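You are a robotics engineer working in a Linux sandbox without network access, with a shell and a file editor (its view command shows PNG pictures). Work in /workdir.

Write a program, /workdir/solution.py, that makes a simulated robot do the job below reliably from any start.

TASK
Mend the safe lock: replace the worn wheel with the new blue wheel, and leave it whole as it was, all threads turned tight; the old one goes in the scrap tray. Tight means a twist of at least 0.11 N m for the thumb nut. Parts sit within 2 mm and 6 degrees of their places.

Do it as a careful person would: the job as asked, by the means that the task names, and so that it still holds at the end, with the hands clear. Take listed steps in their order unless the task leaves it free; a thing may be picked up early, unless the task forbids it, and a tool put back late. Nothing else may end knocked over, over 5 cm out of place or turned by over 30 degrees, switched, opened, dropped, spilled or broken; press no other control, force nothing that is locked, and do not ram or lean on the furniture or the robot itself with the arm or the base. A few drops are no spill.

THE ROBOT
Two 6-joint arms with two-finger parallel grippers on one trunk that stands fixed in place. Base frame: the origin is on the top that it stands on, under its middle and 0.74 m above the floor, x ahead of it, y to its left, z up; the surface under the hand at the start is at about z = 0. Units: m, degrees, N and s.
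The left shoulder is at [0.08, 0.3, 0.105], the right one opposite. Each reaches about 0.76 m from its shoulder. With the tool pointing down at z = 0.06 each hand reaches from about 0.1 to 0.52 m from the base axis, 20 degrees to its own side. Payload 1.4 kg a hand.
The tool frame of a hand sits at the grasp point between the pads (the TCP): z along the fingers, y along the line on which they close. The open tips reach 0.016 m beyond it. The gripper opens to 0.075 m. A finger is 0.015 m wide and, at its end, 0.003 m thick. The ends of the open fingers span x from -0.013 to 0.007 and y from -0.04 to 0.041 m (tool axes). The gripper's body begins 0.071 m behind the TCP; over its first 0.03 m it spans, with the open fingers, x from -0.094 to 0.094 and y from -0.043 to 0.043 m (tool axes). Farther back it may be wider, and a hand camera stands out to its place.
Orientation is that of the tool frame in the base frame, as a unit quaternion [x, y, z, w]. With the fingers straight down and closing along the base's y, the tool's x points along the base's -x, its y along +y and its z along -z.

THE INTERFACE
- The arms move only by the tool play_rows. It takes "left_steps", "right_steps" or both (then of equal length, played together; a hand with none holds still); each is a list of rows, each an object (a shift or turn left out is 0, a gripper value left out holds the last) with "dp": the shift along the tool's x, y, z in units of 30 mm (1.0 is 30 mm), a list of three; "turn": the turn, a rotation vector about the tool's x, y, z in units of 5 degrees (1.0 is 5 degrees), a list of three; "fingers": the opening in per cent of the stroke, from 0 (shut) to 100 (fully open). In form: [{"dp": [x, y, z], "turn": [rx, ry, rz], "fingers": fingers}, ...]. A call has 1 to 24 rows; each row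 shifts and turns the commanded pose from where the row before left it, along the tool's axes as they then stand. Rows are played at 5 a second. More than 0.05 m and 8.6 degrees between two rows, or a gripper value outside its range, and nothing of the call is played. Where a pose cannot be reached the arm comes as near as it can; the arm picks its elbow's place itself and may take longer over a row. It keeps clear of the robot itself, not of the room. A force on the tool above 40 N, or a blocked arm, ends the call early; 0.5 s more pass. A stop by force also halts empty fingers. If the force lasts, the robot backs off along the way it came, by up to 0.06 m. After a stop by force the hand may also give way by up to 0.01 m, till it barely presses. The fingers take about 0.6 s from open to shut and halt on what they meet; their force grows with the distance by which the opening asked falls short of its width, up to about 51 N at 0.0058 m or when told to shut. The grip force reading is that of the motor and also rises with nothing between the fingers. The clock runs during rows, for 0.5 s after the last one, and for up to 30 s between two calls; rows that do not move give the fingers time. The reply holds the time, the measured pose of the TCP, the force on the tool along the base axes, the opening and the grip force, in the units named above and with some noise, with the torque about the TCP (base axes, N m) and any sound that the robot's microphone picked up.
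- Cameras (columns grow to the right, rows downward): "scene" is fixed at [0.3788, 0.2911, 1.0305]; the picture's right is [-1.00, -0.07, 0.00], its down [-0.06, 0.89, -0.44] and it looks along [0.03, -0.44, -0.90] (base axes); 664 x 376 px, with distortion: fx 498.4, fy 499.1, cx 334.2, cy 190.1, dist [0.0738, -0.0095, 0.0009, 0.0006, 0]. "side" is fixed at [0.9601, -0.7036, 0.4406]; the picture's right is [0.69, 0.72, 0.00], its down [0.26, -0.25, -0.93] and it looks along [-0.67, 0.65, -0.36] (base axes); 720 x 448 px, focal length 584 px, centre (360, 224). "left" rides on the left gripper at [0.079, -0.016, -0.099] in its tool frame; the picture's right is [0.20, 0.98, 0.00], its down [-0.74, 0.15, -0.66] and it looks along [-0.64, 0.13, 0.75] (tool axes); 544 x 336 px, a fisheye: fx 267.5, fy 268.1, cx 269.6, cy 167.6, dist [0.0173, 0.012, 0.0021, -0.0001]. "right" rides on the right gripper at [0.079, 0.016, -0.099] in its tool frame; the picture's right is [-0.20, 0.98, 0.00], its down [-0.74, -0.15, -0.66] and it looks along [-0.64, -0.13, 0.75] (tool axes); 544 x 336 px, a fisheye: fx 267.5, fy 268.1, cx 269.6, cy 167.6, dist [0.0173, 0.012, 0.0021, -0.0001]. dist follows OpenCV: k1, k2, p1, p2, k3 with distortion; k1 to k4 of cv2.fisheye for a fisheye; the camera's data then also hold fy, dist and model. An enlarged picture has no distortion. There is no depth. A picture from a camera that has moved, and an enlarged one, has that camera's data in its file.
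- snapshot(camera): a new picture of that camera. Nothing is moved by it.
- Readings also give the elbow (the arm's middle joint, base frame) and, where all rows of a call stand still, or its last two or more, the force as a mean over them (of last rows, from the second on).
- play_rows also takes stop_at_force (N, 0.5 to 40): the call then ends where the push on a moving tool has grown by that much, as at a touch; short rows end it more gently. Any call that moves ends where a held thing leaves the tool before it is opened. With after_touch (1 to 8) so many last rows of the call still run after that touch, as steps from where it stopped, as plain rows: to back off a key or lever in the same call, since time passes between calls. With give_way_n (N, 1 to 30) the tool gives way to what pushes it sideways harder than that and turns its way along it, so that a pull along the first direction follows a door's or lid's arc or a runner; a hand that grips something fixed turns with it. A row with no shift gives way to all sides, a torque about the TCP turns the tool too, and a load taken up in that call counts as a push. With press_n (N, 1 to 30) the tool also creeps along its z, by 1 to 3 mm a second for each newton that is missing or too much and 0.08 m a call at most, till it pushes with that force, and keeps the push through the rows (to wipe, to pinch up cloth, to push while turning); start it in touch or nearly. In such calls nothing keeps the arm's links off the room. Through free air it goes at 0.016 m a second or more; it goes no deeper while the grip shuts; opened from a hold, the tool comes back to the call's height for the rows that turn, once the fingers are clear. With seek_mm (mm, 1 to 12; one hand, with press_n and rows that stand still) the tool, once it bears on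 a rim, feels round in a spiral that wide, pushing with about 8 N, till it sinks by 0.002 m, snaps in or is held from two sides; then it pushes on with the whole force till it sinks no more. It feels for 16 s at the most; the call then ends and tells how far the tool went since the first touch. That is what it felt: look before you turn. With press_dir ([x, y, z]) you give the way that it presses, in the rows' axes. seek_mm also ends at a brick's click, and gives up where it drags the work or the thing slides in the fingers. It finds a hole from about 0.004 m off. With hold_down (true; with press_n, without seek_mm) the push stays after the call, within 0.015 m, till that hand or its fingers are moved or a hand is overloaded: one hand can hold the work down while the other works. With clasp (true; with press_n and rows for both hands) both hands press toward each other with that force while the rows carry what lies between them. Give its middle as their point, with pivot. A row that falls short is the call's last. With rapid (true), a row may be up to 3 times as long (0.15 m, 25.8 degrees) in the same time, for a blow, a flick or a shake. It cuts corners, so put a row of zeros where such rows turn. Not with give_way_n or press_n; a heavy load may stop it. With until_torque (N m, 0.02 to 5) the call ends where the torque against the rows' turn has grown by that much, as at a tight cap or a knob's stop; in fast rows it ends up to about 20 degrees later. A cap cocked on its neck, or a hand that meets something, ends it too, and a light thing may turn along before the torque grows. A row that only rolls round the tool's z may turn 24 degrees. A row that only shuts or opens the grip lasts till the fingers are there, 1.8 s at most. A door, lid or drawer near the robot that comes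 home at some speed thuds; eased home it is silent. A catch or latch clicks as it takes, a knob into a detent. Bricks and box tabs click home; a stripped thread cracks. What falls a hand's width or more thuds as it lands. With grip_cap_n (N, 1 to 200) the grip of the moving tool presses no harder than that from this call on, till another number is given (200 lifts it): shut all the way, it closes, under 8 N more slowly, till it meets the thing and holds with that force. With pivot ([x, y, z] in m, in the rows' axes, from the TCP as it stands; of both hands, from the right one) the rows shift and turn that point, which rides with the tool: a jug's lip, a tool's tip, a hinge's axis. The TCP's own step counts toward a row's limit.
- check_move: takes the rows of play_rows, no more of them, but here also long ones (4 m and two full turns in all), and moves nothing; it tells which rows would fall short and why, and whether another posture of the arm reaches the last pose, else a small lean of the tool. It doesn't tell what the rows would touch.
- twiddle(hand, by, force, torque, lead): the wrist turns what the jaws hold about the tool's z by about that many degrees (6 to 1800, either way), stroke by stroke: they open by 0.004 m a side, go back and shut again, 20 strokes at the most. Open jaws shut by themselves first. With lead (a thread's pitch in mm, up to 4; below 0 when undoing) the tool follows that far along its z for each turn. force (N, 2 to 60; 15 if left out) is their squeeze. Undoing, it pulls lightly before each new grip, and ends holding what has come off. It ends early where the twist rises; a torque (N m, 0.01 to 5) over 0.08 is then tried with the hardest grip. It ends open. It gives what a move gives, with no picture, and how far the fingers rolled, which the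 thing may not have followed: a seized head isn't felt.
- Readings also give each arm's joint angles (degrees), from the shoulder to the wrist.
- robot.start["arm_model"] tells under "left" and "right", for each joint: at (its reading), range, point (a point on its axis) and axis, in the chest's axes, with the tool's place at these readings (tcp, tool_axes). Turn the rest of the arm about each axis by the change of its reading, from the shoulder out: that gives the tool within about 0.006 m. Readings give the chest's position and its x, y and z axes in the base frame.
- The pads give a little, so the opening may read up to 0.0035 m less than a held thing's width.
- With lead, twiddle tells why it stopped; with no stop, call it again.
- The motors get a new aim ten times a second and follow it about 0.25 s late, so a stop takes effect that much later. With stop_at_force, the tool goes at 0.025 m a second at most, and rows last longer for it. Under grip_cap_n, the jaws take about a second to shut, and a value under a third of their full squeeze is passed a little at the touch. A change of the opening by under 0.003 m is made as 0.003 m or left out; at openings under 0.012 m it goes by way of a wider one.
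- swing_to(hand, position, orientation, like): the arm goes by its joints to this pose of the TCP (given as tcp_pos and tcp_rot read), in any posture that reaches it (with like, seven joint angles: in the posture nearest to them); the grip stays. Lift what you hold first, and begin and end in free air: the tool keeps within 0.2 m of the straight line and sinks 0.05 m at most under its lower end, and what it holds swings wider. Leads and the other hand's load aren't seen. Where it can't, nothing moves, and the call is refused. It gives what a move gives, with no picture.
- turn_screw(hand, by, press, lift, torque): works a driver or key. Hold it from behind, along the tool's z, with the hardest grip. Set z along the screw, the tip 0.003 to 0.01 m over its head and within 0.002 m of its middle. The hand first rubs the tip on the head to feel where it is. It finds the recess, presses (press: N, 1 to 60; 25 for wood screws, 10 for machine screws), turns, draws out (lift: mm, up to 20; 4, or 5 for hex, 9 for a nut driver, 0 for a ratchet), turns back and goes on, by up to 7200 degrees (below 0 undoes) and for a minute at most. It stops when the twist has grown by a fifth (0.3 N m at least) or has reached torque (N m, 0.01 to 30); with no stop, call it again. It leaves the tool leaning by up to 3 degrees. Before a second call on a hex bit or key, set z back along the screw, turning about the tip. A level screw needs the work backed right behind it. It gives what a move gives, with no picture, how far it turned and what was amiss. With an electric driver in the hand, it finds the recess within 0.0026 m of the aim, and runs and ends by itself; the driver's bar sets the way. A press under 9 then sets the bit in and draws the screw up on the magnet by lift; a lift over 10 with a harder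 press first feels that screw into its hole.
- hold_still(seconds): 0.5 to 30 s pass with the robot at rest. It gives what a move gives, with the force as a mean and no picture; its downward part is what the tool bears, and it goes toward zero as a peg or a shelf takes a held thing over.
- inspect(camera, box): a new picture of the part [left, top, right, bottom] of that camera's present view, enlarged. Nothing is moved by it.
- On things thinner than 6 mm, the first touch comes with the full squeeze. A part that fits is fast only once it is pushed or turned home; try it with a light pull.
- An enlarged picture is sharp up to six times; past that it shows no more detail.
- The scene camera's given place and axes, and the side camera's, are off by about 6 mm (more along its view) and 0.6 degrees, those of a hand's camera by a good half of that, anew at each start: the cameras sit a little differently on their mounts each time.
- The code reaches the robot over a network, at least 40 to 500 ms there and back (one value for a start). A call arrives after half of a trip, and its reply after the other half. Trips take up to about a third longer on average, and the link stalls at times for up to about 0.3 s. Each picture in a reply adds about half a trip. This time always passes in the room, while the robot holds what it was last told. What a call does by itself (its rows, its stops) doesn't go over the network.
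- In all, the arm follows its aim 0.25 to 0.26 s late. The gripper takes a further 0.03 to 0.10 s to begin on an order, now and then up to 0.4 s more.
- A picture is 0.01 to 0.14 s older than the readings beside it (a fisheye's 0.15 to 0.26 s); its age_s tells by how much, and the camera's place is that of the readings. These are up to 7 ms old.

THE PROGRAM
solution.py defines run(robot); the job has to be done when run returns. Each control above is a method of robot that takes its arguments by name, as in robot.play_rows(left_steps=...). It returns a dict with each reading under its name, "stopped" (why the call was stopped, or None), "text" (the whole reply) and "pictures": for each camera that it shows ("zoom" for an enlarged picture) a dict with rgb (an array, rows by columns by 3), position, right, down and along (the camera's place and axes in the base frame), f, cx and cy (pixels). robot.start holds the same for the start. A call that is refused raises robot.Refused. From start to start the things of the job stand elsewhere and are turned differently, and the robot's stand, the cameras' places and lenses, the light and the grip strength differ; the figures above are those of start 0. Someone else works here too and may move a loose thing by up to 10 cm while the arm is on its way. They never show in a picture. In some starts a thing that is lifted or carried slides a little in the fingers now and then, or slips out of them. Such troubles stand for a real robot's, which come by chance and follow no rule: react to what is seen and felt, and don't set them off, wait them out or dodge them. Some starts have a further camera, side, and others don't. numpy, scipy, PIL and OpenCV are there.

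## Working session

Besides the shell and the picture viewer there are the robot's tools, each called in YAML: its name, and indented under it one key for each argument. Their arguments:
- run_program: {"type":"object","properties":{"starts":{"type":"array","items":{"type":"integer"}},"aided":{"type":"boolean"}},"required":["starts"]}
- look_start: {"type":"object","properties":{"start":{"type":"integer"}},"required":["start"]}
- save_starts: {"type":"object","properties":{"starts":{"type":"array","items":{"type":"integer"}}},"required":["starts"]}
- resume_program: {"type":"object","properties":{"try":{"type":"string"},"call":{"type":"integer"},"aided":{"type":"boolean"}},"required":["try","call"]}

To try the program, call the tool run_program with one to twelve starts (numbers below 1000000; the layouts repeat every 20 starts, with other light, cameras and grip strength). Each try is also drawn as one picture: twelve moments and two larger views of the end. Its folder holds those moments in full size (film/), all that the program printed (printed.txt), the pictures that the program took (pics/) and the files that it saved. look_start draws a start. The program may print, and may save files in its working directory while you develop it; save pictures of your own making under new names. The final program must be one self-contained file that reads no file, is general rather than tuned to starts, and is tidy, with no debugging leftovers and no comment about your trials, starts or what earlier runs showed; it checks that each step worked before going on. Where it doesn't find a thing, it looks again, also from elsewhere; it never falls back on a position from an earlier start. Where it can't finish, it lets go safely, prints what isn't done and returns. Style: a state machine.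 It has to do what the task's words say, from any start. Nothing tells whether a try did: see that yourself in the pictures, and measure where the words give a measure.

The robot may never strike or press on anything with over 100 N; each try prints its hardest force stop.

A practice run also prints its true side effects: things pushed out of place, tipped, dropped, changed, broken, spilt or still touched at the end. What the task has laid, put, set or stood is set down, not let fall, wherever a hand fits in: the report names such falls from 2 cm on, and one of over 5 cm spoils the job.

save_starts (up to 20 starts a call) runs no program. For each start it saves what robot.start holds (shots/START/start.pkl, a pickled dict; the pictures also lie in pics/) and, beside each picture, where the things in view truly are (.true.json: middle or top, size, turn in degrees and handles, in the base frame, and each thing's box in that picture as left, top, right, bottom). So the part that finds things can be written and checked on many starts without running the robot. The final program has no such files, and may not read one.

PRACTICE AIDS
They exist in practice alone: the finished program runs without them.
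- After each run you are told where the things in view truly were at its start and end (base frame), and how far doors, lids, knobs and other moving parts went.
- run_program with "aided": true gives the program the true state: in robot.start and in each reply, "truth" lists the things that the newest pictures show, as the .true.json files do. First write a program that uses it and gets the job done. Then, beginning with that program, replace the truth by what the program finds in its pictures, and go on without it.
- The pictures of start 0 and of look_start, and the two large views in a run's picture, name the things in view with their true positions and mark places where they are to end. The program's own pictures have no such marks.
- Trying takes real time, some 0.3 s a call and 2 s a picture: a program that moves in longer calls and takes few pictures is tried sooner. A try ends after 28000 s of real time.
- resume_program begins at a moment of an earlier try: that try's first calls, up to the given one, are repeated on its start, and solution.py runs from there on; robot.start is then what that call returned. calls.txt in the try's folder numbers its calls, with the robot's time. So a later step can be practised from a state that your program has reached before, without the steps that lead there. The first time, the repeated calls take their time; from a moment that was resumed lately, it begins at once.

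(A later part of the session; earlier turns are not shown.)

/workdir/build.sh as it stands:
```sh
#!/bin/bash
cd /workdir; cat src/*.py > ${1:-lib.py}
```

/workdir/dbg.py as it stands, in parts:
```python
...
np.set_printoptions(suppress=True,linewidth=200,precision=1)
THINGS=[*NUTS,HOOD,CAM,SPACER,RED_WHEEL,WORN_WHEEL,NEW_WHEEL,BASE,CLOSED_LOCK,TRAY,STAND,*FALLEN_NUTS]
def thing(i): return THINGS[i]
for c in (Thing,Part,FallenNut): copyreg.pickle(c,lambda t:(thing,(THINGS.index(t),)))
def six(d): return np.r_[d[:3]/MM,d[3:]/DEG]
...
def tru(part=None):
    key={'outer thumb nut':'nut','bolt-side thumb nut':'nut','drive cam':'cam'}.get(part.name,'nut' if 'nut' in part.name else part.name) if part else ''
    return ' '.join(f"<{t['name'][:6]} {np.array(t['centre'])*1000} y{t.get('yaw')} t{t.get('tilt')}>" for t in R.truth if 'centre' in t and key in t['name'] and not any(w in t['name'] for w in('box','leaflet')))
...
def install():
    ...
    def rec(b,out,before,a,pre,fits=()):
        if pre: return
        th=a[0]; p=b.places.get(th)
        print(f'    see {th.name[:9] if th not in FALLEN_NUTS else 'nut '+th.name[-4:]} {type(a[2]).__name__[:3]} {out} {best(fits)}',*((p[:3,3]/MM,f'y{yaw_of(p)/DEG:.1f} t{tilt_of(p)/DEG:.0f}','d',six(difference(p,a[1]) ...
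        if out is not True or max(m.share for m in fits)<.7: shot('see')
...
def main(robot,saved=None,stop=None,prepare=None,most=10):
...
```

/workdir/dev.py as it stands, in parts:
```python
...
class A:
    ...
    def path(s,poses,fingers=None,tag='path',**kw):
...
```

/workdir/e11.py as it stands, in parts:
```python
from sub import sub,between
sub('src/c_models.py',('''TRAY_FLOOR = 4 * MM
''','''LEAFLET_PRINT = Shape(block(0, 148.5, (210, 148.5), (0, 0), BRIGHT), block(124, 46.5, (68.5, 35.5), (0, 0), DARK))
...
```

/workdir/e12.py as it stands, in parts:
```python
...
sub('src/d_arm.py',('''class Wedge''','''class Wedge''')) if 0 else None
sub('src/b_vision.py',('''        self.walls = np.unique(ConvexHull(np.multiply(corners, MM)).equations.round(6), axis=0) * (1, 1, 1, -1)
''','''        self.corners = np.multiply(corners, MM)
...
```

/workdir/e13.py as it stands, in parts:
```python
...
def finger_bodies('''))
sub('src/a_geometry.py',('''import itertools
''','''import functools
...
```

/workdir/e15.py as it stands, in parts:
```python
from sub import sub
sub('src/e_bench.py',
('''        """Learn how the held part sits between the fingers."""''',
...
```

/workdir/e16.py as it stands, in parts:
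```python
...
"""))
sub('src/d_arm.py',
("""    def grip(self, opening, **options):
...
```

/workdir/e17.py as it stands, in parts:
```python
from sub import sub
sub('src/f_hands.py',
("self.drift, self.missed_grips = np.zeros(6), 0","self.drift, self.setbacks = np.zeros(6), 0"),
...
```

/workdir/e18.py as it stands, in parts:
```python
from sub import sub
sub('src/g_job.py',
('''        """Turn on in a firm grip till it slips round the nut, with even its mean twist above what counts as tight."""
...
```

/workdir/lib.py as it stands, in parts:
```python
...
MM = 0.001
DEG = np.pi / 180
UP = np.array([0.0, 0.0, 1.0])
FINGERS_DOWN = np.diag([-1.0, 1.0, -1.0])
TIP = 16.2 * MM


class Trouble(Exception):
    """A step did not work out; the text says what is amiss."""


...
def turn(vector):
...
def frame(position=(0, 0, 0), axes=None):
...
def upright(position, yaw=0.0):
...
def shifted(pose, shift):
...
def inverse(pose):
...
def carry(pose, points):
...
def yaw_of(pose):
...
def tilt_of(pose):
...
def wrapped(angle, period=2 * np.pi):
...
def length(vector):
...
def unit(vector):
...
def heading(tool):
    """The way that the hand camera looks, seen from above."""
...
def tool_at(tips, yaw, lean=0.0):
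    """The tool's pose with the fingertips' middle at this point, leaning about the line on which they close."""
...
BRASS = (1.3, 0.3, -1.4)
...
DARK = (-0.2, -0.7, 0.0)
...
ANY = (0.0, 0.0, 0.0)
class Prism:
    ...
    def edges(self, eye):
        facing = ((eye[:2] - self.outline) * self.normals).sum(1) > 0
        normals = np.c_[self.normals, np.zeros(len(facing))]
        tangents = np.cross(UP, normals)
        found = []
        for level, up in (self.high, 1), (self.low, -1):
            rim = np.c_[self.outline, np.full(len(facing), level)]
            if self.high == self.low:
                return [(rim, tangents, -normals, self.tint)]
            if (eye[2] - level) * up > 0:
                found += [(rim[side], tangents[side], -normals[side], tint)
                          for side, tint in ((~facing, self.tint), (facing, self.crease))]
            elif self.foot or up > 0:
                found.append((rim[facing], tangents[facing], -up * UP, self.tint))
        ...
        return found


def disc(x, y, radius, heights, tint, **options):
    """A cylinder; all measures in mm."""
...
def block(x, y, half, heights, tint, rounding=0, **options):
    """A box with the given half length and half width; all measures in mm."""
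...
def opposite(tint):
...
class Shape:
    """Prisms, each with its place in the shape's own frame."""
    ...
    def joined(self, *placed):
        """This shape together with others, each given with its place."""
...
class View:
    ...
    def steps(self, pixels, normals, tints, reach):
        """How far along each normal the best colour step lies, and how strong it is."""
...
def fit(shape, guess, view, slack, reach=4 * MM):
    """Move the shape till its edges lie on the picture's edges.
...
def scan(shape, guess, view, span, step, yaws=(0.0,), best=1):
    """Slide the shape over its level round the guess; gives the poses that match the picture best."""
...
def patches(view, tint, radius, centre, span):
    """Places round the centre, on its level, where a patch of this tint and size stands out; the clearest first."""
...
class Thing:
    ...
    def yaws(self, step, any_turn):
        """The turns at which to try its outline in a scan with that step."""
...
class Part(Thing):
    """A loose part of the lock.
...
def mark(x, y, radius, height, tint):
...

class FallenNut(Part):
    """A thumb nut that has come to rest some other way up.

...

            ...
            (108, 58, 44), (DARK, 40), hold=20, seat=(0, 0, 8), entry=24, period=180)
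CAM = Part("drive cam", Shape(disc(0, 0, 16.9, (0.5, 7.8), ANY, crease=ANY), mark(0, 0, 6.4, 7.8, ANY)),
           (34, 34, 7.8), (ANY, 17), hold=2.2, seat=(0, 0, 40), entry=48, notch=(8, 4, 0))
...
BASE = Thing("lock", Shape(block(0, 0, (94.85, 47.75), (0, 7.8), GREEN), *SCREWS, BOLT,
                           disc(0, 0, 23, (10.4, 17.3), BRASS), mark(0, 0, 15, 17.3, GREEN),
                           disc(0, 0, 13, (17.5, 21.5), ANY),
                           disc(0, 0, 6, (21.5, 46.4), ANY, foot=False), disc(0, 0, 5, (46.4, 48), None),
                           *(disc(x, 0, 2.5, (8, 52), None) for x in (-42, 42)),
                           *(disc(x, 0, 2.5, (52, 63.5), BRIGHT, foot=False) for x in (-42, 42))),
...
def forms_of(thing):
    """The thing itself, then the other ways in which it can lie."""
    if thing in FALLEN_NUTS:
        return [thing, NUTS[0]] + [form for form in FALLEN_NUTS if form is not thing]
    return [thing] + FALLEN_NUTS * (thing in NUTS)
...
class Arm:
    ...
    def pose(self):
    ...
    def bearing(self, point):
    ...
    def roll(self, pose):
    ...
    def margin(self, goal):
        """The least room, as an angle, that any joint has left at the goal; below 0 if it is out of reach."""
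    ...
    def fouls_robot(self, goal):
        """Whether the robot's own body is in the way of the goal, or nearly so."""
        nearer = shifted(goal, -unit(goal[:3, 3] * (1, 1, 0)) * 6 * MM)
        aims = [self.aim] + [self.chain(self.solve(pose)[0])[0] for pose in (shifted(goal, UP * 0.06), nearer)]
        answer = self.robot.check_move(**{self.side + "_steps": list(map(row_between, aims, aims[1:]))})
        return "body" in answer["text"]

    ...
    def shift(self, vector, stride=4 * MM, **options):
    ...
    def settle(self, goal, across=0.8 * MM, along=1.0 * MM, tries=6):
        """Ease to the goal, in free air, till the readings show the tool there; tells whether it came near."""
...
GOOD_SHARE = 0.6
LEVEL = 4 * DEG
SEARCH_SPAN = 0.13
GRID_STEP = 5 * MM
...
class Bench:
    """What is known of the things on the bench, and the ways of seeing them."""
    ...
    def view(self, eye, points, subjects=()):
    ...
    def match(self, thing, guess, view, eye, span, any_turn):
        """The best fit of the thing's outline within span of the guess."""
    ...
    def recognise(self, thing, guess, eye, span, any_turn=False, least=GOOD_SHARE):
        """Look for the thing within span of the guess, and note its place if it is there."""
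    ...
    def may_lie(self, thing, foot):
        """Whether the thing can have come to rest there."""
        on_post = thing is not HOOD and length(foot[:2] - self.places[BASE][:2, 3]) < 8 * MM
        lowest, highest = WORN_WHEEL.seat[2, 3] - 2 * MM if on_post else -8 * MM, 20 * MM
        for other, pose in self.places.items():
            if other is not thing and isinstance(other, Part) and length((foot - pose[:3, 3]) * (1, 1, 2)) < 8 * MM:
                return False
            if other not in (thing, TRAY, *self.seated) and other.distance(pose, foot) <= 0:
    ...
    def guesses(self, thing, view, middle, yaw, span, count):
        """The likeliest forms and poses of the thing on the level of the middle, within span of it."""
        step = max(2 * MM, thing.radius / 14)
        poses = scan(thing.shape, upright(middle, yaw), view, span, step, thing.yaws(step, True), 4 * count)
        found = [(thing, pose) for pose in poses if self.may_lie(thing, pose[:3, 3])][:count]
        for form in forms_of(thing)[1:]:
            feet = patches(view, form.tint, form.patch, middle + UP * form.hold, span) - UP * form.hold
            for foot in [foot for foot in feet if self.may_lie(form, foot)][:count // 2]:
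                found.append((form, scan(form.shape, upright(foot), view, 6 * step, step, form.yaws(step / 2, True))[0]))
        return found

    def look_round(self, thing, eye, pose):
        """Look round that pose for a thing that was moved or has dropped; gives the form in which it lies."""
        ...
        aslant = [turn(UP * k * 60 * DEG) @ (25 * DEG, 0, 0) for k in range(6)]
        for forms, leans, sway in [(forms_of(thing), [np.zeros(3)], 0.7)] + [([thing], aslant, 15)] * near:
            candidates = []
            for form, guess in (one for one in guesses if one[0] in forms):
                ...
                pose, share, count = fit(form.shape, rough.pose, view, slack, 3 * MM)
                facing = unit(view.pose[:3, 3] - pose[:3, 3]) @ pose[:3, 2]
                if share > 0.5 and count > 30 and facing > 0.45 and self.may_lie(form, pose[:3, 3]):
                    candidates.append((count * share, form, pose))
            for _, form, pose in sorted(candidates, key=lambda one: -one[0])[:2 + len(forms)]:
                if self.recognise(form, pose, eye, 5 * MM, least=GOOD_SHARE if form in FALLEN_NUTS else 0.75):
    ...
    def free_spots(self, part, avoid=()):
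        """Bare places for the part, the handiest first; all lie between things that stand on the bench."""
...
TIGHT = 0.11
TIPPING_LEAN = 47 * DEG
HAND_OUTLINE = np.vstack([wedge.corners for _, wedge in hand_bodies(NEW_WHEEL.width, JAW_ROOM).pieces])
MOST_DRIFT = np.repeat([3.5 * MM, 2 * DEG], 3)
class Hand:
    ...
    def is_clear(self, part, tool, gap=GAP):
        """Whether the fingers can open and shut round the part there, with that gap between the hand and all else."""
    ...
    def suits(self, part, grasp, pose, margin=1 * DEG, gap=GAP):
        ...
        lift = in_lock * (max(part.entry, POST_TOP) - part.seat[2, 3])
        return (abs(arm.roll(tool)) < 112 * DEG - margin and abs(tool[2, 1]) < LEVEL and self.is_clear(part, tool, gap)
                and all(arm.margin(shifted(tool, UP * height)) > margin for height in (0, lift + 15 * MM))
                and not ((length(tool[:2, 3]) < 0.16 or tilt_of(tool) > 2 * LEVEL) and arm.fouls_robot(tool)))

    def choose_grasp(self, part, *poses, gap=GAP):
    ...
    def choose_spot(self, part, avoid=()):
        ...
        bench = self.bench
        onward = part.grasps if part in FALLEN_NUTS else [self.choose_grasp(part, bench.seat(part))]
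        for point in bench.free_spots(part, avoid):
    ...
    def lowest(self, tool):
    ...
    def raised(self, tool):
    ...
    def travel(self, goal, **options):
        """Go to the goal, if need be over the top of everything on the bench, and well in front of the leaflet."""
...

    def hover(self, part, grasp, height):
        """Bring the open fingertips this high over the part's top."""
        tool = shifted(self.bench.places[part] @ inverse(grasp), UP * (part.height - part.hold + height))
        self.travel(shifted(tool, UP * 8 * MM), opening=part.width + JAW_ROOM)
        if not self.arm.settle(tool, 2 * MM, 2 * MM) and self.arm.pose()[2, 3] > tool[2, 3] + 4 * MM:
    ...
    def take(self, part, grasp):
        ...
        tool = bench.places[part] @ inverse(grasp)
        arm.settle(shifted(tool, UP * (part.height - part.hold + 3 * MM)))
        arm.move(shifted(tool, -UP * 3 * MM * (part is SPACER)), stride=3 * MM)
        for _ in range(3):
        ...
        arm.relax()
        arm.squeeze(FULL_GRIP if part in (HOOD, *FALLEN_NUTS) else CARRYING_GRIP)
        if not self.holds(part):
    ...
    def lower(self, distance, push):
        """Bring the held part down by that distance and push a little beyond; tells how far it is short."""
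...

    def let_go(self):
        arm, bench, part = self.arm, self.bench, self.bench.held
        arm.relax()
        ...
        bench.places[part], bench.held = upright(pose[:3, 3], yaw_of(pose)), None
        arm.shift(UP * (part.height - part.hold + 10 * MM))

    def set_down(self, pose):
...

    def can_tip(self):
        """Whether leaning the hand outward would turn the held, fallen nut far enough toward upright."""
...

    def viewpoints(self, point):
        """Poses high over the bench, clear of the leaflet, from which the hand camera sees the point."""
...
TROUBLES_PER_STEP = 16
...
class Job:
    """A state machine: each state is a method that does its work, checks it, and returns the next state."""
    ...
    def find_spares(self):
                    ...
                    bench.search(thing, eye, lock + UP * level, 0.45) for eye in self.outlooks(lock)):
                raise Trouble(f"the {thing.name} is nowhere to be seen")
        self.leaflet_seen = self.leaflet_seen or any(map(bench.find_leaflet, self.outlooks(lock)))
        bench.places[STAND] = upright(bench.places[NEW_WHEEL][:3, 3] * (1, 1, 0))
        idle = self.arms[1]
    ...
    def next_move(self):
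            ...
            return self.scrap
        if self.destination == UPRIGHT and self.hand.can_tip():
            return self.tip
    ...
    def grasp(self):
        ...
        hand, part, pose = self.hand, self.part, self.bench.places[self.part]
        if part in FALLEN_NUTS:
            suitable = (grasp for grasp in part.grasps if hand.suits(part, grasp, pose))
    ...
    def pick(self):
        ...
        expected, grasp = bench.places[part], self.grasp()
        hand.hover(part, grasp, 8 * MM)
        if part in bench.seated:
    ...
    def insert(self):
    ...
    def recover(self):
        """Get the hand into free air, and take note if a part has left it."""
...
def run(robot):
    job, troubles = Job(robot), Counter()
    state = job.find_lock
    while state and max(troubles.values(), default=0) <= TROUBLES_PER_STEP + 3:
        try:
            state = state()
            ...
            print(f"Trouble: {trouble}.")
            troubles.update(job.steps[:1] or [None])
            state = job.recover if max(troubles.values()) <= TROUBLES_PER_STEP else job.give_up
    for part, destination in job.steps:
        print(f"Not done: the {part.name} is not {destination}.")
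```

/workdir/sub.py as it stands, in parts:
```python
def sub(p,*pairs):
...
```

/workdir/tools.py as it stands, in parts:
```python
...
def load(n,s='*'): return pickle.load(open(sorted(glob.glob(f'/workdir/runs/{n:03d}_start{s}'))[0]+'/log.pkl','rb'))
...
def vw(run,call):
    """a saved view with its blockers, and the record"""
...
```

```bash
cd /workdir; cat > e19.py <<'E'
from sub import sub
sub('src/a_geometry.py',
('''TIP = 16.2 * MM
''','''TIP = 16.2 * MM
LEVEL = 4 * DEG
'''),
('''    """A step did not work out; the text says what is amiss."""
''','''    """A step did not work out; the text says what is amiss, the weight how much patience it uses up."""

    def __init__(self, text, weight=1):
        super().__init__(text)
        self.weight = weight
'''))
sub('src/b_vision.py',
('''                return [(rim, tangents, -normals, self.tint)]
''','''                edge_on = abs(unit(eye - rim.mean(0))[2]) < 0.15
                return [] if edge_on else [(rim, tangents, -normals, self.tint)]
'''))
s=open('src/c_models.py').read()
a=s.index('class FallenNut'); b=s.index('CAM = Part(')
s=s[:a]+'''class Fallen(Part):
    """A part that has come to rest some other way up, with its own top toward axis.

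    grasps: those from which the hand can bring it nearer to upright, by leaning out by tipping degrees.
    """

    def __init__(self, name, shape, size, patch, hold, period, axis, tipping, grasps):
        super().__init__(name, shape, size, patch, hold, (0, 0, 0), 65, None, period)
        self.axis, self.tipping, self.grasps = np.array(axis), tipping * DEG, [inverse(tool) for tool in grasps]


def toppled(shape, position, degrees):
    return Shape().joined((shape, frame(np.multiply(position, MM), turn(np.multiply(degrees, DEG)))))


NUT_SHAPE = Shape(disc(0, 0, 12.5, (4.2, 12.7), ANY, crease=ANY), disc(0, 0, 6.4, (0, 4.2), ANY, crease=ANY),
                  mark(0, 0, 2.85, 12.7, ANY), mark(0, 0, 2.85, 0, ANY))
NUTS = [Part(name, NUT_SHAPE, (25, 25, 12.7), (BRASS, 12), hold=4, seat=(x, 0, 52), entry=65)
        for name, x in (("outer thumb nut", -42), ("bolt-side thumb nut", 42))]
FALLEN_NUTS = [
    Fallen("thumb nut on its head", toppled(NUT_SHAPE, (0, 0, 12.7), (0, 180, 0)), (25, 25, 12.7), (BRASS, 12),
           hold=1.2, period=0, axis=(0, 0, -1), tipping=47,
           grasps=[upright((0, 0, 0), yaw * DEG) @ tool_at((-3 * MM, 0, 4.3 * MM), 0, -34 * DEG) for yaw in range(0, 360, 20)]),
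    Fallen("thumb nut on its rim", toppled(NUT_SHAPE, (-8.45, 0, 12.5), (0, 90, 0)), (17, 25, 25), (BRASS, 12),
           hold=8, period=360, axis=(1, 0, 0), tipping=47, grasps=[tool_at(UP * 8 * MM, 0, lean * DEG) for lean in (-15, 0)])]
HOOD_RING = mark(0, 0, 7, 44.3, BRASS), mark(0, 0, 4.9, 44.3, opposite(BRASS))
HOOD = Part("hood", Shape(block(0, 0, (53.9, 28.9), (0, 43.85), DARK, foot=False), *HOOD_RING),
            (108, 58, 44), (DARK, 40), hold=20, seat=(0, 0, 8), entry=24, period=180)
FALLEN_HOOD = Fallen("hood on its side", toppled(Shape(*HOOD_RING), (0, -21.9, 28.9), (-90, 0, 0)).joined(
                         (Shape(block(0, 0, (53.9, 21.9), (0, 57.8), DARK)), frame())), (108, 44, 58), (DARK, 40),
                     hold=44, period=360, axis=(0, 1, 0), tipping=62, grasps=[tool_at(UP * 44 * MM, yaw) for yaw in (0, np.pi)])
HOODS = [HOOD, FALLEN_HOOD]
'''+s[b:]
a=s.index('    if thing in FALLEN_NUTS:\n        return [thing, NUTS')
s=s[:a]+'''    for forms in HOODS, *([nut, *FALLEN_NUTS] for nut in NUTS):
        if thing in forms:
            return [thing] + [form for form in forms if form is not thing]
    return [thing]
'''
open('src/c_models.py','w').write(s)
sub('src/d_arm.py',
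('''        """Whether the robot's own body is in the way of the goal, or nearly so."""
''','''        """Whether the robot's body or its other arm is in the way of the goal, or nearly so."""
        across = -goal[1, 3] * np.sign(self.pivots[0, 1])
        if length(goal[:2, 3]) > 0.16 and across < 0.08 and tilt_of(goal) < 2 * LEVEL:
            return False
'''),
('''return "body" in answer["text"]''','''return "would meet" in answer["text"]'''))
sub('src/e_bench.py',
('LEVEL = 4 * DEG\n',''),
('''        on_post = thing is not HOOD and length(foot[:2] - self.places[BASE][:2, 3]) < 8 * MM
''','''        small = thing not in HOODS
        on_post = small and length(foot[:2] - self.places[BASE][:2, 3]) < 8 * MM
'''),
('''            if other is not thing and isinstance(other, Part) and length((foot - pose[:3, 3]) * (1, 1, 2)) < 8 * MM:
''','''            if small and other is not thing and isinstance(other, Part) and length((foot - pose[:3, 3]) * (1, 1, 2)) < 8 * MM:
'''),
('''        step = max(2 * MM, thing.radius / 14)
        poses = scan(thing.shape, upright(middle, yaw), view, span, step, thing.yaws(step, True), 4 * count)
        found = [(thing, pose) for pose in poses if self.may_lie(thing, pose[:3, 3])][:count]
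        for form in forms_of(thing)[1:]:
            feet = patches(view, form.tint, form.patch, middle + UP * form.hold, span) - UP * form.hold
            for foot in [foot for foot in feet if self.may_lie(form, foot)][:count // 2]:
                found.append((form, scan(form.shape, upright(foot), view, 6 * step, step, form.yaws(step / 2, True))[0]))
        return found
''','''        step, found = max(2 * MM, thing.radius / 14), []
        for form in forms_of(thing):
            if form in FALLEN_NUTS:
                feet = patches(view, form.tint, form.patch, middle + UP * form.hold, span) - UP * form.hold
                for foot in [foot for foot in feet if self.may_lie(form, foot)][:count // 2]:
                    found.append((form, scan(form.shape, upright(foot), view, 6 * step, step, form.yaws(step / 2, True))[0]))
            else:
                poses = scan(form.shape, upright(middle, yaw), view, span, step, form.yaws(step, True), 4 * count)
                found += [(form, pose) for pose in poses if self.may_lie(form, pose[:3, 3])][:count]
        return found
'''),
('''        for forms, leans, sway in [(forms_of(thing), [np.zeros(3)], 0.7)] + [([thing], aslant, 15)] * near:
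''','''        for forms, leans, sway in [(forms_of(thing), [np.zeros(3)], 0.7)] + [([thing, FALLEN_HOOD], aslant, 15)] * near:
'''),
('''                facing = unit(view.pose[:3, 3] - pose[:3, 3]) @ pose[:3, 2]
                if share > 0.5 and count > 30 and facing > 0.45 and self.may_lie(form, pose[:3, 3]):
''','''                _, sidelong, facing = unit(carry(inverse(pose), view.pose[:3, 3]))
                telling = facing > 0.45 and (form is not FALLEN_HOOD or abs(sidelong) > 0.33)
                if share > 0.5 and count > 30 and telling and self.may_lie(form, pose[:3, 3]):
'''),
('[:2 + len(forms)]','[:2 + len(forms_of(thing))]'))
sub('src/f_hands.py',
('TIPPING_LEAN = 47 * DEG\n',''),
('''        return (abs(arm.roll(tool)) < 112 * DEG - margin and abs(tool[2, 1]) < LEVEL and self.is_clear(part, tool, gap)
                and all(arm.margin(shifted(tool, UP * height)) > margin for height in (0, lift + 15 * MM))
                and not ((length(tool[:2, 3]) < 0.16 or tilt_of(tool) > 2 * LEVEL) and arm.fouls_robot(tool)))
''','''        return (abs(arm.roll(tool)) < 112 * DEG - margin and (abs(tool[2, 1]) < LEVEL or part in HOODS)
                and self.is_clear(part, tool, gap)
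                and all(arm.margin(shifted(tool, UP * height)) > margin for height in (0, lift + 15 * MM))
                and not arm.fouls_robot(tool))
'''),
('part.grasps if part in FALLEN_NUTS else','part.grasps if isinstance(part, Fallen) else'),
('''    def hover(self, part, grasp, height):
        """Bring the open fingertips this high over the part's top."""
        tool = shifted(self.bench.places[part] @ inverse(grasp), UP * (part.height - part.hold + height))
''','''    def above(self, part, grasp, height):
        """The tool's pose, on its way to the grasp, with the fingertips this high over the part's top."""
        return self.bench.places[part] @ frame(UP * (part.height - part.hold + height)) @ inverse(grasp)

    def hover(self, part, grasp):
        tool = self.above(part, grasp, 8 * MM)
'''),
('''        arm.settle(shifted(tool, UP * (part.height - part.hold + 3 * MM)))
''','''        arm.settle(self.above(part, grasp, 3 * MM))
'''),
('part in (HOOD, *FALLEN_NUTS) else','part in HOODS + FALLEN_NUTS else'),
('''    def let_go(self):
''','''    def let_go(self, away=UP):
'''),
('''        arm.shift(UP * (part.height - part.hold + 10 * MM))
''','''        arm.shift(away * (part.height - part.hold + 10 * MM))
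'''))
s=open('src/f_hands.py').read()
a=s.index('    def can_tip'); b=s.index('    def viewpoints')
s=s[:a]+'''    def tipped(self):
        """A pose of the tool, leaning far out along x, that brings the held, fallen part well toward upright; or None."""
        part = self.bench.held
        tools = (tool_at(np.zeros(3), 0, part.tipping) @ upright((0, 0, 0), roll * DEG) for roll in (0, 90, -90))
        return next((tool for tool in tools if (tool @ self.bench.in_hand)[2, :3] @ part.axis > part.axis[2] + 0.65), None)

    def tip(self):
        """Set the held, fallen part down with the hand leaning far out, so that it settles a quarter turn further."""
        arm, bench, part, tipped = self.arm, self.bench, self.bench.held, self.tipped()
        tipped = shifted(tipped, -carry(tipped @ bench.in_hand, UP * part.height / 2))
        for point, swing in itertools.product(bench.free_spots(HOOD), (0, 25, -25, 50, -50)):
            tool = upright(point, arm.bearing(point) + swing * DEG) @ tipped
            tool, after = shifted(tool, -UP * self.lowest(tool)), tool_at(point + UP * 50 * MM, heading(tool))
            if (min(arm.margin(tool), arm.margin(after)) > 3 * DEG and self.is_clear(part, tool)
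                    and not arm.fouls_robot(tool) and not arm.fouls_robot(after)):
                self.travel(shifted(tool, UP * 12 * MM))
                arm.settle(shifted(tool, UP * 8 * MM), 3 * MM, 3 * MM)
                self.lower(self.lowest(arm.pose()), 5 * MM)
                self.let_go(away=-1.3 * tool[:3, 2])
                self.travel(self.raised(after))
                return
        raise Trouble(f"there is no room on the bench to tip the {part.name}")

'''+s[b:]
open('src/f_hands.py','w').write(s)
sub('src/g_job.py',
('''                raise Trouble(f"the {thing.name} is nowhere to be seen")
        self.leaflet_seen''','''                raise Trouble(f"the {thing.name} is nowhere to be seen", weight=4)
        self.leaflet_seen'''),
('''        raise Trouble(f"the {thing.name} is nowhere to be seen")

''','''        raise Trouble(f"the {thing.name} is nowhere to be seen", weight=6)

'''),
('self.hand.can_tip()','self.hand.tipped() is not None'),
('if part in FALLEN_NUTS:','if isinstance(part, Fallen):'),
('hand.hover(part, grasp, 8 * MM)','hand.hover(part, grasp)'),
('''    job, troubles = Job(robot), Counter()
    state = job.find_lock
    while state and max(troubles.values(), default=0) <= TROUBLES_PER_STEP + 3:
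''','''    job, troubles, endings = Job(robot), Counter(), 0
    state = job.find_lock
    while state and endings < 4:
'''),
('''            troubles.update(job.steps[:1] or [None])
            state = job.recover if max(troubles.values()) <= TROUBLES_PER_STEP else job.give_up
''','''            troubles[tuple(job.steps[:1])] += getattr(trouble, "weight", 1)
            endings += max(troubles.values()) > TROUBLES_PER_STEP
            state = job.give_up if endings else job.recover
'''))
sub('dbg.py',('*FALLEN_NUTS]','*FALLEN_NUTS,FALLEN_HOOD]'),('Part,FallenNut','Part,Fallen'),
("troubles.update(job.steps[:1] or [None])","troubles[tuple(job.steps[:1])]+=getattr(t,'weight',1)"),
("'nut' if 'nut' in part.name else part.name","'nut' if 'nut' in part.name else 'hood' if 'hood' in part.name else part.name"),
("th.name[:9] if th not in FALLEN_NUTS else 'nut '+th.name[-4:]","th.name[:9] if not isinstance(th,Fallen) else 'its '+th.name[-4:]"))
E
python3 e19.py && ./build.sh && cat > t74.py <<'E'
import dbg,tools,pickle,glob,sys,time,lib
from lib import *
np.set_printoptions(precision=1,suppress=True)
class Eye: pass
def trial(run,call,thing,centre=None):
    v,d=tools.vw(run,call); b=Bench.__new__(Bench); b.places=dict(d['places']); b.seated=set(d['seated']); b.held=None; b.arm=Eye(); 
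    last=b.places.pop(thing,None)
    st=sorted(int(f.split('/')[-1][:-4]) for f in glob.glob(f'runs/{run}/st/*.pkl')); job,_,_=pickle.load(open(f'runs/{run}/st/{max(s for s in st if s<=call)}.pkl','rb'))
    b.leaflet=job.bench.leaflet; last=job.bench.places[thing]; b.view=lambda *a,**k:v
    t=time.process_time(); form=b.look_round(thing,b.arm if d['hand'] else None,upright(last[:3,3]*(1,1,0),yaw_of(last)))
    p=b.places.get(form)
    print(run,call,d['hand'],form and (form.name,p[:3,3]/MM,round(yaw_of(p)/DEG),round(tilt_of(p)/DEG)),round(time.process_time()-t),'s')
for c in (343,350,357,363): trial('055_start245',c,HOOD)
for c in (337,339,344,351,357,365,368,375): trial('055_start248',c,HOOD)
E
python3 t74.py
```

```text
055_start245 343 True ('hood', array([305. ,  86.7,  22.6]), -88, 22) 17 s
055_start245 350 True ('hood', array([306.1,  88. ,  22.4]), -87, 22) 15 s
055_start245 357 True ('hood', array([303.5,  85.9,  22.4]), -88, 22) 16 s
055_start245 363 True ('hood', array([306. ,  86.7,  21.8]), -87, 22) 16 s
055_start248 337 True None 14 s
055_start248 339 False None 4 s
055_start248 344 True None 14 s
055_start248 351 True None 14 s
055_start248 357 True ('hood on its side', array([149.3,  -6.4,   1.4]), 89, 0) 10 s
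055_start248 365 True None 15 s
055_start248 368 True None 15 s
055_start248 375 True None 16 s
```

```bash
cd /workdir; cat > t75.py <<'E'
import dbg,tools,pickle,glob,sys,time,lib,re
from lib import *
np.set_printoptions(precision=2,suppress=True)
class Eye: pass
P=upright((0.1493,-0.0064,0.0014),89*DEG)
for c in (337,344,351,357,365,368,375):
    v,d=tools.vw('055_start248',c); out=[]
    for p in (P,P@upright((0,0,0),np.pi)):
        m=fit(FALLEN_HOOD.shape,p,v,(8,8,4,.7,.7,8),6*MM); m=fit(FALLEN_HOOD.shape,m.pose,v,(8,8,4,.7,.7,8),3*MM); out.append(f'{m.share:.2f}/{m.count}')
    print(c,unit(carry(inverse(P),v.pose[:3,3])),out)
# regression: views in which the hood or a fallen nut was recognised
n=bad=0; t0=time.process_time()
for f in sorted(glob.glob('runs/05[35]_start*/log.txt')):
    run=f.split('/')[1]
    for l in open(f):
        m=re.match(r'\s+see (hood|nut  rim|nut head) Arm True \S+ +\[([^\]]*)\] y(\S+) t(\d+).*#(\d+)',l)
        if not m or int(m[4])>4: continue
        th={'hood':HOOD,'nut  rim':FALLEN_NUTS[1],'nut head':FALLEN_NUTS[0]}[m[1]]
        try: v,d=tools.vw(run,int(m[5]))
        except Exception: continue
        b=Bench.__new__(Bench); b.places=dict(d['places']); b.arm=Eye(); b.view=lambda *a,**k:v
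        g=upright(np.array(m[2].split(),float)*MM+(2*MM,-1*MM,0),float(m[3])*DEG); ok=b.recognise(th,g,b.arm,10*MM); n+=1
        if not ok or abs(wrapped(yaw_of(b.places[th])-yaw_of(g)))>5*DEG*(1 if th.period else 99): bad+=1; print('BAD',run,m[5],th.name,ok)
print(n,bad,(time.process_time()-t0)/n)
E
python3 t75.py
```

```text
337 [0.41 0.02 0.91] ['0.94/135', '0.94/135']
344 [0.48 0.19 0.85] ['0.91/112', '0.91/112']
351 [ 0.49 -0.25  0.83] ['0.93/140', '0.71/140']
357 [ 0.18 -0.53  0.83] ['0.91/116', '0.66/116']
365 [ 0.79 -0.1   0.6 ] ['1.00/25', '1.00/25']
368 [ 0.79 -0.1   0.6 ] ['1.00/25', '1.00/25']
375 [ 0.35 -0.4   0.85] ['1.00/18', '0.53/18']
114 0 0.8378922006403509
```

```bash
cd /workdir; sed -i 's/abs(sidelong) > 0.33/abs(sidelong) > 0.3/' src/e_bench.py; ./build.sh; cat solution.py; echo ---; cat old/wrapper.py; cat > solution.py <<'E'
import sys,os; sys.path.insert(0,'/workdir')
import dbg
from lib import *
def run(robot):
    s=int(os.getcwd().split('start')[-1]); c={245:341,248:335,247:207}[s]
    dbg.main(robot,saved=f'/workdir/runs/055_start{s}/st/{c}.pkl',most=10,stop=lambda job,name: job.steps[0][0] is (CAM if s!=247 else NUTS[1]))
E
grep -n -E "^(33[3-7]|34[0-2])\b" runs/055_start248/calls.txt | head -5 | cut -c1-120
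```

```text
import sys; sys.path.insert(0,'/workdir'); import exp70
def run(robot): exp70.go(robot)
---
import sys; sys.path.insert(0,'/workdir'); import dbg
def run(robot): dbg.main(robot)
333:333 479.9 s play_rows
334:334 480.8 s play_rows
335:335 481.6 s swing_to
336:336 482.4 s play_rows
337:337 482.5 s inspect
```

resume_program:
  try: "055_start248"
  call: 335
  aided: true

```text
start 248: the program ran to its end; ended at 665 s after 109 calls; force stops 0; side effects: none; picture: runs/056_start248/film.png
truly, at the start (base frame, m): blue wheel middle [0.25, 0.3, 0.016], turned -90.0 degrees; lock hood middle [0.3, 0.08, 0.03], turned -90.0 degrees; thumb nut middle [0.3, 0.122, 0.058], turned -90.0 degrees; thumb nut middle [0.3, 0.038, 0.058], turned -90.0 degrees; scrap top [0.27, -0.22, 0.004], turned -90.0 degrees; leaflet middle [0.532, 0.163, 0.133], turned -99.0 degrees; scrap tray middle [0.27, -0.22, 0.015], turned -90.0 degrees; relocker box middle [0.66, -0.42, 0.035], turned -90.0 degrees; dial ring box middle [0.66, 0.56, 0.055], turned -89.0 degrees
truly, at the end (base frame, m): green wheel middle [0.3, 0.08, 0.014], turned -90.0 degrees; blue wheel middle [0.25, 0.3, 0.016], turned -90.0 degrees; red wheel middle [0.3, 0.08, 0.036], turned -90.0 degrees; drive cam middle [0.3, 0.08, 0.044], turned -90.0 degrees; lock hood middle [0.147, -0.062, 0.022], turned 30.0 degrees; thumb nut middle [0.217, 0.144, 0.007], turned -15.0 degrees; thumb nut middle [0.176, 0.113, 0.007], turned -12.0 degrees; worn wheel middle [0.3, 0.08, 0.025], turned -90.0 degrees; scrap top [0.27, -0.22, 0.004], turned -90.0 degrees; scrap tray middle [0.27, -0.22, 0.015], turned -90.0 degrees; relocker box middle [0.66, -0.42, 0.035], turned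 -90.0 degrees; leaflet middle [0.532, 0.163, 0.133], turned -99.0 degrees
TROUBLE: the hood on its side lay elsewhere than expected (call 357)
TROUBLE: the hood lay elsewhere than expected (call 398)
END t 663.4 calls 443
```

```bash
cd /workdir; cut -c1-200 runs/056_start248/log.txt | grep -v '^$' | head -50; ls runs/056_start248/film
```

```text
[find_part hood] t=483 call=336 cpu=1
    see its side Arm True 0.84/108x6  [149.1  -6.2   1.6] y89.4 t0 d [ 0.1 -0.2  0.2] <lock h [150.  10.  29.] y-91.0 t90> #357
TROUBLE: the hood on its side lay elsewhere than expected (call 357)
[recover hood on its side] t=553 call=357 cpu=68
[approach hood on its side] t=567 call=360 cpu=68
    see its side Arm True 0.84/132x6  [145.4  -8.6   1.2] y89.2 t0 d [-3.7 -2.4 -0.4] <lock h [150.  10.  29.] y-91.0 t90> #366
[pick hood on its side] t=572 call=366 cpu=69
    see its side Arm True 0.84/132x6  [146.8  -8.1   1.1] y89.5 t0 d [ 1.4  0.4 -0.1] <lock h [150.  10.  29.] y-91.0 t90> #370
    grip 56.7 43.2 tips [146.9  -8.3  45. ] h -90 tilt 0 F [-0.7, 1.5, -0.6]
    held 0.81/99  [-1.6 -0.  -1.   0.  -0.8  0.3] #378
[tip hood on its side] t=588 call=378 cpu=69
    UNSETTLED 387 q [ 32.1  -7.8 156.6  -7.9  35.7  46.8] droop [ 0.  -0.5 -0.4 -0.9 -1.1  0.5]
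       lag [ 0.1 -0.1 -0.  -1.8 -1.5  0.9] miss [-0.   3.2 -6.6]
       lag [ 0.2 -0.6 -0.5 -0.4 -0.5  0.4] miss [-1.5  2.9 -6.5]
       lag [ 0.  -0.  -0.5 -0.1 -0.4  0.2] miss [-1.4  1.7 -3.4]
    lower [4.4 5. ] short -1.0 at [166.4 -27.7  20. ] F [0.9, -0.9, 1.9]
[find_part hood on its side] t=613 call=395 cpu=69
    see hood Arm True 0.97/140x6  [168.3  12.    0.6] y174.3 t0 d [-0.  -0.2  0.1] <lock h [171.  30.  22.] y-6.0 t0> #398
TROUBLE: the hood lay elsewhere than expected (call 398)
[recover hood] t=614 call=398 cpu=81
[approach hood] t=628 call=401 cpu=81
    see hood Arm True 0.98/177x6  [169.4  11.8   1.1] y174.6 t0 d [ 1.1 -0.2  0.5] <lock h [171.  30.  22.] y-6.0 t0> #412
[pick hood] t=631 call=412 cpu=83
    see hood Arm True 0.96/174x6  [169.   11.8   0.5] y174.6 t0 d [-0.4 -0.  -0.6] <lock h [171.  30.  22.] y-6.0 t0> #421
    grip 57.0 57.6 tips [169.   12.3  21. ] h -5 tilt 0 F [0.9, 0.0, -0.4]
    held 0.95/135  [ 0.5  0.  -0.3  0.4 -0.3  0. ] #428
[lay_aside hood] t=648 call=428 cpu=84
    held 0.94/134  [ 0.  -0.1 -0.   0.1 -0.   0. ] #436
    lower [7.4 6. ] short 2.1 at [143.8 -82.2   2.1] F [-0.4, -0.8, 6.5]
    see hood Arm True 0.99/180x6  [144.5 -81.6   3.9] y-149.6 t0 d [1.  0.8 0.7] <lock h [147. -62.  22.] y30.0 t0> #443
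hood: laid aside
[approach drive cam] t=663 call=443 cpu=85
END t 663.4 calls 443
<green  [300.  80.  14.] y-90.0 t0> <blue w [250. 300.  16.] y-90.0 t0> <red wh [300.  80.  36.] y-90.0 t0> <drive  [300.  80.  44.] y-90.0 t0> <lock h [147. -62.  22.] y30.0 t0> <thumb  [217. 144.   
00_0s.png
01_34s.png
02_55s.png
03_93s.png
04_120s.png
05_171s.png
06_212s.png
07_299s.png
08_371s.png
09_526s.png
10_626s.png
11_665s.png
```

resume_program:
  try: "055_start245"
  call: 341
  aided: true

```text
start 245: the program ran to its end; ended at 594 s after 47 calls; force stops 0; side effects: none; picture: runs/057_start245/film.png
truly, at the start (base frame, m): blue wheel middle [0.25, 0.3, 0.016], turned -90.0 degrees; lock hood middle [0.3, 0.08, 0.03], turned -90.0 degrees; thumb nut middle [0.3, 0.122, 0.058], turned -90.0 degrees; thumb nut middle [0.3, 0.038, 0.058], turned -90.0 degrees; scrap top [0.27, -0.22, 0.004], turned -90.0 degrees; leaflet middle [0.497, 0.198, 0.133], turned -84.0 degrees; scrap tray middle [0.27, -0.22, 0.015], turned -90.0 degrees; relocker box middle [0.66, -0.42, 0.035], turned -90.0 degrees; dial ring box middle [0.66, 0.56, 0.055], turned -89.0 degrees
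truly, at the end (base frame, m): blue wheel middle [0.25, 0.3, 0.016], turned -90.0 degrees; lock hood middle [0.17, -0.016, 0.022], turned -90.0 degrees; thumb nut middle [0.215, 0.14, 0.007], turned -9.0 degrees; thumb nut middle [0.185, 0.079, 0.007], turned -11.0 degrees; scrap top [0.27, -0.22, 0.004], turned -90.0 degrees; scrap tray middle [0.27, -0.22, 0.015], turned -90.0 degrees; relocker box middle [0.66, -0.42, 0.035], turned -90.0 degrees; leaflet middle [0.497, 0.198, 0.133], turned -84.0 degrees
TROUBLE: the hood lay elsewhere than expected (call 354)
END t 592.5 calls 387
```

resume_program:
  try: "055_start247"
  call: 207
  aided: true

```text
start 247: the program ran to its end; ended at 546 s after 197 calls; force stops 0; side effects: none; picture: runs/058_start247/film.png
truly, at the start (base frame, m): blue wheel middle [0.25, 0.3, 0.016], turned -90.0 degrees; lock hood middle [0.3, 0.08, 0.03], turned -90.0 degrees; thumb nut middle [0.3, 0.122, 0.058], turned -90.0 degrees; thumb nut middle [0.3, 0.038, 0.058], turned -90.0 degrees; scrap top [0.27, -0.22, 0.004], turned -90.0 degrees; scrap tray middle [0.27, -0.22, 0.015], turned -90.0 degrees; leaflet middle [0.568, 0.126, 0.133], turned -74.0 degrees; relocker box middle [0.66, -0.42, 0.035], turned -90.0 degrees; dial ring box middle [0.66, 0.56, 0.055], turned -89.0 degrees
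truly, at the end (base frame, m): blue wheel middle [0.25, 0.3, 0.016], turned -90.0 degrees; lock hood middle [0.3, 0.08, 0.03], turned -90.0 degrees; thumb nut middle [0.215, 0.08, 0.007], turned 15.0 degrees; thumb nut middle [0.3, 0.038, 0.058], turned -90.0 degrees; scrap top [0.27, -0.22, 0.004], turned -90.0 degrees; scrap tray middle [0.27, -0.22, 0.015], turned -90.0 degrees; leaflet middle [0.568, 0.126, 0.133], turned -74.0 degrees; relocker box middle [0.66, -0.42, 0.035], turned -90.0 degrees
TROUBLE: the arm ended 22 mm from its aim: it could not follow (call 235)
TROUBLE: the thumb nut on its head has to be taken anew (call 273)
TROUBLE: the thumb nut on its rim lay elsewhere than expected (call 317)
TROUBLE: the outer thumb nut lay elsewhere than expected (call 352)
TROUBLE: the arm ended 4 mm from its aim: stopped in row 7 (left hand): the held thing left the tool; the commanded pose is now th
TROUBLE: the outer thumb nut lay elsewhere than expected (call 377)
END t 544.7 calls 403
```

```bash
cd /workdir; cut -c1-170 runs/057_start245/log.txt | grep -v '^$' | head -24; cut -c1-170 runs/058_start247/log.txt | grep -v '^$' | head -44
```

```text
[find_part hood] t=513 call=342 cpu=1
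    see hood Arm False 0.74/106x4  [310.6  75.3  10.6] <lock h [307.  78.  42.] y-88.0 t22> #345
    see its side Arm False 0.55/60x4  [310.5  89.2  12.6] <lock h [307.  78.  42.] y-88.0 t22> #352
    see its side Arm False 0.55/60x4  [311.1  89.1  11.9] <lock h [307.  78.  42.] y-88.0 t22> #353
    see hood Arm True 1.00/115x12  [305.6  87.8  22.3] y-87.3 t22 d [-0.2 -0.2 -0. ] <lock h [307.  78.  42.] y-88.0 t22> #354
TROUBLE: the hood lay elsewhere than expected (call 354)
[recover hood] t=538 call=354 cpu=36
[approach hood] t=557 call=357 cpu=36
[pick hood] t=557 call=357 cpu=36
    lock 0.87/261  [ 1.4  0.2  0.8 -0.1 -0.5  0.1] #365
    see hood Arm True 0.93/168x12  [305.2  86.8  21.8] y-87.3 t22 d [-0.3 -1.  -0.5] <lock h [307.  78.  42.] y-88.0 t22> #366
    grip 59.5 57.5 tips [311.7  87.5  41.9] h -87 tilt 29 F [1.2, 0.2, 0.0]
    held 0.95/142  [ 0.   0.   0.3  0.4  0.1 -0.1] #373
[lay_aside hood] t=576 call=373 cpu=37
    held 0.89/132  [ 0. -0. -0.  0.  0. -0.] #380
    UNSETTLED 382 q [ 69.2   6.4 115.7  38.3  81.5 -19.6] droop [-0.  -0.3 -0.5 -0.1 -0.  -0.1]
       lag [ 0.1  0.2 -1.2  0.  -0.4 -0.1] miss [-0.7  6.6 -4.8]
       lag [ 0.  -0.  -0.5 -0.   0.1 -0.2] miss [-1.6  2.8 -2.7]
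    lower [7.3 6. ] short 2.9 at [178.  -10.5   3. ] F [-1.1, 0.3, 8.5]
    see hood Arm True 0.99/178x6  [178.4 -11.8   4.1] y-89.8 t0 d [ 1.3 -1.1  0.2] <lock h [170. -16.  22.] y-90.0 t0> #387
hood: laid aside
[approach drive cam] t=592 call=387 cpu=38
END t 592.5 calls 387
<blue w [250. 300.  16.] y-90.0 t0> <lock h [170. -16.  22.] y-90.0 t0> <thumb  [215. 140.   7.] y-9.0 t0> <thumb  [185.  79.   7.] y-11.0 t0> <scrap  [ 270. -220.   15.]
[tip thumb nut on its head] t=304 call=208 cpu=0
TROUBLE: the arm ended 115 mm from its aim: stopped in row 9 (left hand): the held thing left the tool; the commanded pose is now the measured one (call 214)
[recover thumb nut on its head] t=309 call=214 cpu=1
[find_part thumb nut on its head] t=311 call=217 cpu=1
    see its head Arm True 0.88/157x8  [188.9 -66.3   1.9] y-0.0 t0 d [-0.5 -1.6 -1.9] <thumb  [183. -61.   7.] y-7.0 t180> <thumb  [300.  38.  58.] y-90.0 t0> #220
TROUBLE: the thumb nut on its head lay elsewhere than expected (call 220)
[recover thumb nut on its head] t=312 call=220 cpu=6
[approach thumb nut on its head] t=320 call=223 cpu=6
    see its head Arm True 0.84/137x8  [187.3 -62.3  -0.3] y-0.0 t0 d [-1.6  4.  -2.3] <thumb  [183. -61.   7.] y-7.0 t180> <thumb  [300.  38.  58.] y-90.0 t0> #229
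[pick thumb nut on its head] t=327 call=229 cpu=7
   ! 235 {'left hand out of reach, approached as far as the arm can': "row 4 (row 4: the arm would meet the robot's body; short by 0.007 m and 0.0 degrees)"}
TROUBLE: the arm ended 22 mm from its aim: it could not follow (call 235)
[recover thumb nut on its head] t=338 call=235 cpu=7
[approach thumb nut on its head] t=341 call=238 cpu=7
    see its head Arm True 0.88/155x8  [189.1 -65.8   0.9] y-0.0 t0 d [ 1.8 -3.5  1.2] <thumb  [183. -61.   7.] y-7.0 t180> <thumb  [300.  38.  58.] y-90.0 t0> #246
[pick thumb nut on its head] t=347 call=246 cpu=8
    see its head Arm True 0.88/156x8  [188.2 -64.9   1.3] y-0.0 t0 d [-0.8  0.9  0.4] <thumb  [183. -61.   7.] y-7.0 t180> <thumb  [300.  38.  58.] y-90.0 t0> #254
    grip 58.5 23.2 tips [187.7 -64.9   3.6] h -114 tilt 0 F [0.2, -1.2, 0.6]
    held 0.92/120  [ 1.2 -0.1 -1.3 -0.1  0.1 -0. ] #260
[lay_aside thumb nut on its head] t=363 call=260 cpu=9
    held 0.92/120  [-0.1  0.   0.1 -0.2 -0.6 -0. ] #267
    lower [10.  6.] short 1.3 at [220.8  79.4   1.3] F [-0.3, -0.6, 10.3]
    see its head Arm True 0.91/159x8  [219.1  78.8   2. ] y-29.5 t0 d [-1.7 -1.3 -0.2]  #273
TROUBLE: the thumb nut on its head has to be taken anew (call 273)
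[recover thumb nut on its head] t=377 call=273 cpu=11
[approach thumb nut on its head] t=382 call=276 cpu=11
    see its head Arm True 0.92/147x8  [218.6  79.7  -0.1] y-29.5 t0 d [-0.5  1.  -2.2]  #282
[pick thumb nut on its head] t=387 call=282 cpu=12
    see its head Arm True 0.98/157x8  [219.2  80.2  -0.3] y-29.5 t0 d [ 0.6  0.4 -0.1]  #287
    grip 58.2 23.5 tips [222.1  81.    7.5] h -150 tilt 34 F [0.4, -0.4, -0.4]
    held 0.97/109  [ 1.3  0.3 -0.1  0.   0.1  0. ] #298
[tip thumb nut on its head] t=408 call=298 cpu=13
    lower [5.5 5. ] short 3.3 at [182.3  67.   16.3] F [-1.9, -0.1, 4.4]
[find_part thumb nut on its head] t=430 call=314 cpu=13
    see its  rim Arm True 0.77/128x8  [169.6  66.9   1.6] y-40.2 t0 d [-0.3 -0.2 -0.4] <thumb  [163.  70.  12.] y49.0 t90> <thumb  [300.  38.  58.] y-90.0 t0> #317
TROUBLE: the thumb nut on its rim lay elsewhere than expected (call 317)
[recover thumb nut on its rim] t=431 call=317 cpu=17
[approach thumb nut on its rim] t=438 call=320 cpu=17
    see its  rim Arm True 0.75/124x8  [169.6  66.4   1.4] y-40.4 t0 d [ 0.  -0.5 -0.2] <thumb  [163.  70.  12.] y49.0 t90> <thumb  [300.  38.  58.] y-90.0 t0> #325
[pick thumb nut on its rim] t=441 call=325 cpu=17
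    see its  rim Arm True 0.83/139x8  [169.5  66.1   1.3] y-39.9 t0 d [-0.  -0.4 -0.1] <thumb  [163.  70.  12.] y49.0 t90> <thumb  [300.  38.  58.] y-90.0 t0> #328
    grip 58.2 23.2 tips [170.1  66.8  10.2] h -40 tilt 0 F [0.1, 0.1, -0.2]
    held 0.89/113  [ 0.3 -0.1  0.1  0.   0.6  0. ] #334
[tip thumb nut on its rim] t=454 call=334 cpu=18
```

```bash
cd /workdir
cat > solution.py <<'E'
import sys; sys.path.insert(0,'/workdir'); import exp70
def run(robot): exp70.go(robot,0.45,8)
E
cat dr.py
```

```text
"""compact story of drops and troubles per run"""
import sys,glob,re,collections
for f in sorted(glob.glob(f'runs/{sys.argv[1]}*/log.txt')):
    T=open(f).read(); c=collections.Counter(re.sub(r'\d+','N',t)[:48] for t in re.findall(r'TROUBLE: (.*) \(call',T) if 'injected' not in t and 'elsewhere than exp' not in t and 'anew' not in t)
    print(f[5:-8],'OK' if 'is mended' in T else 'FAIL','drops',T.count('DROP '),'slips',T.count('held thing left'),'TB' if 'Traceback' in T else '',dict(c))
```

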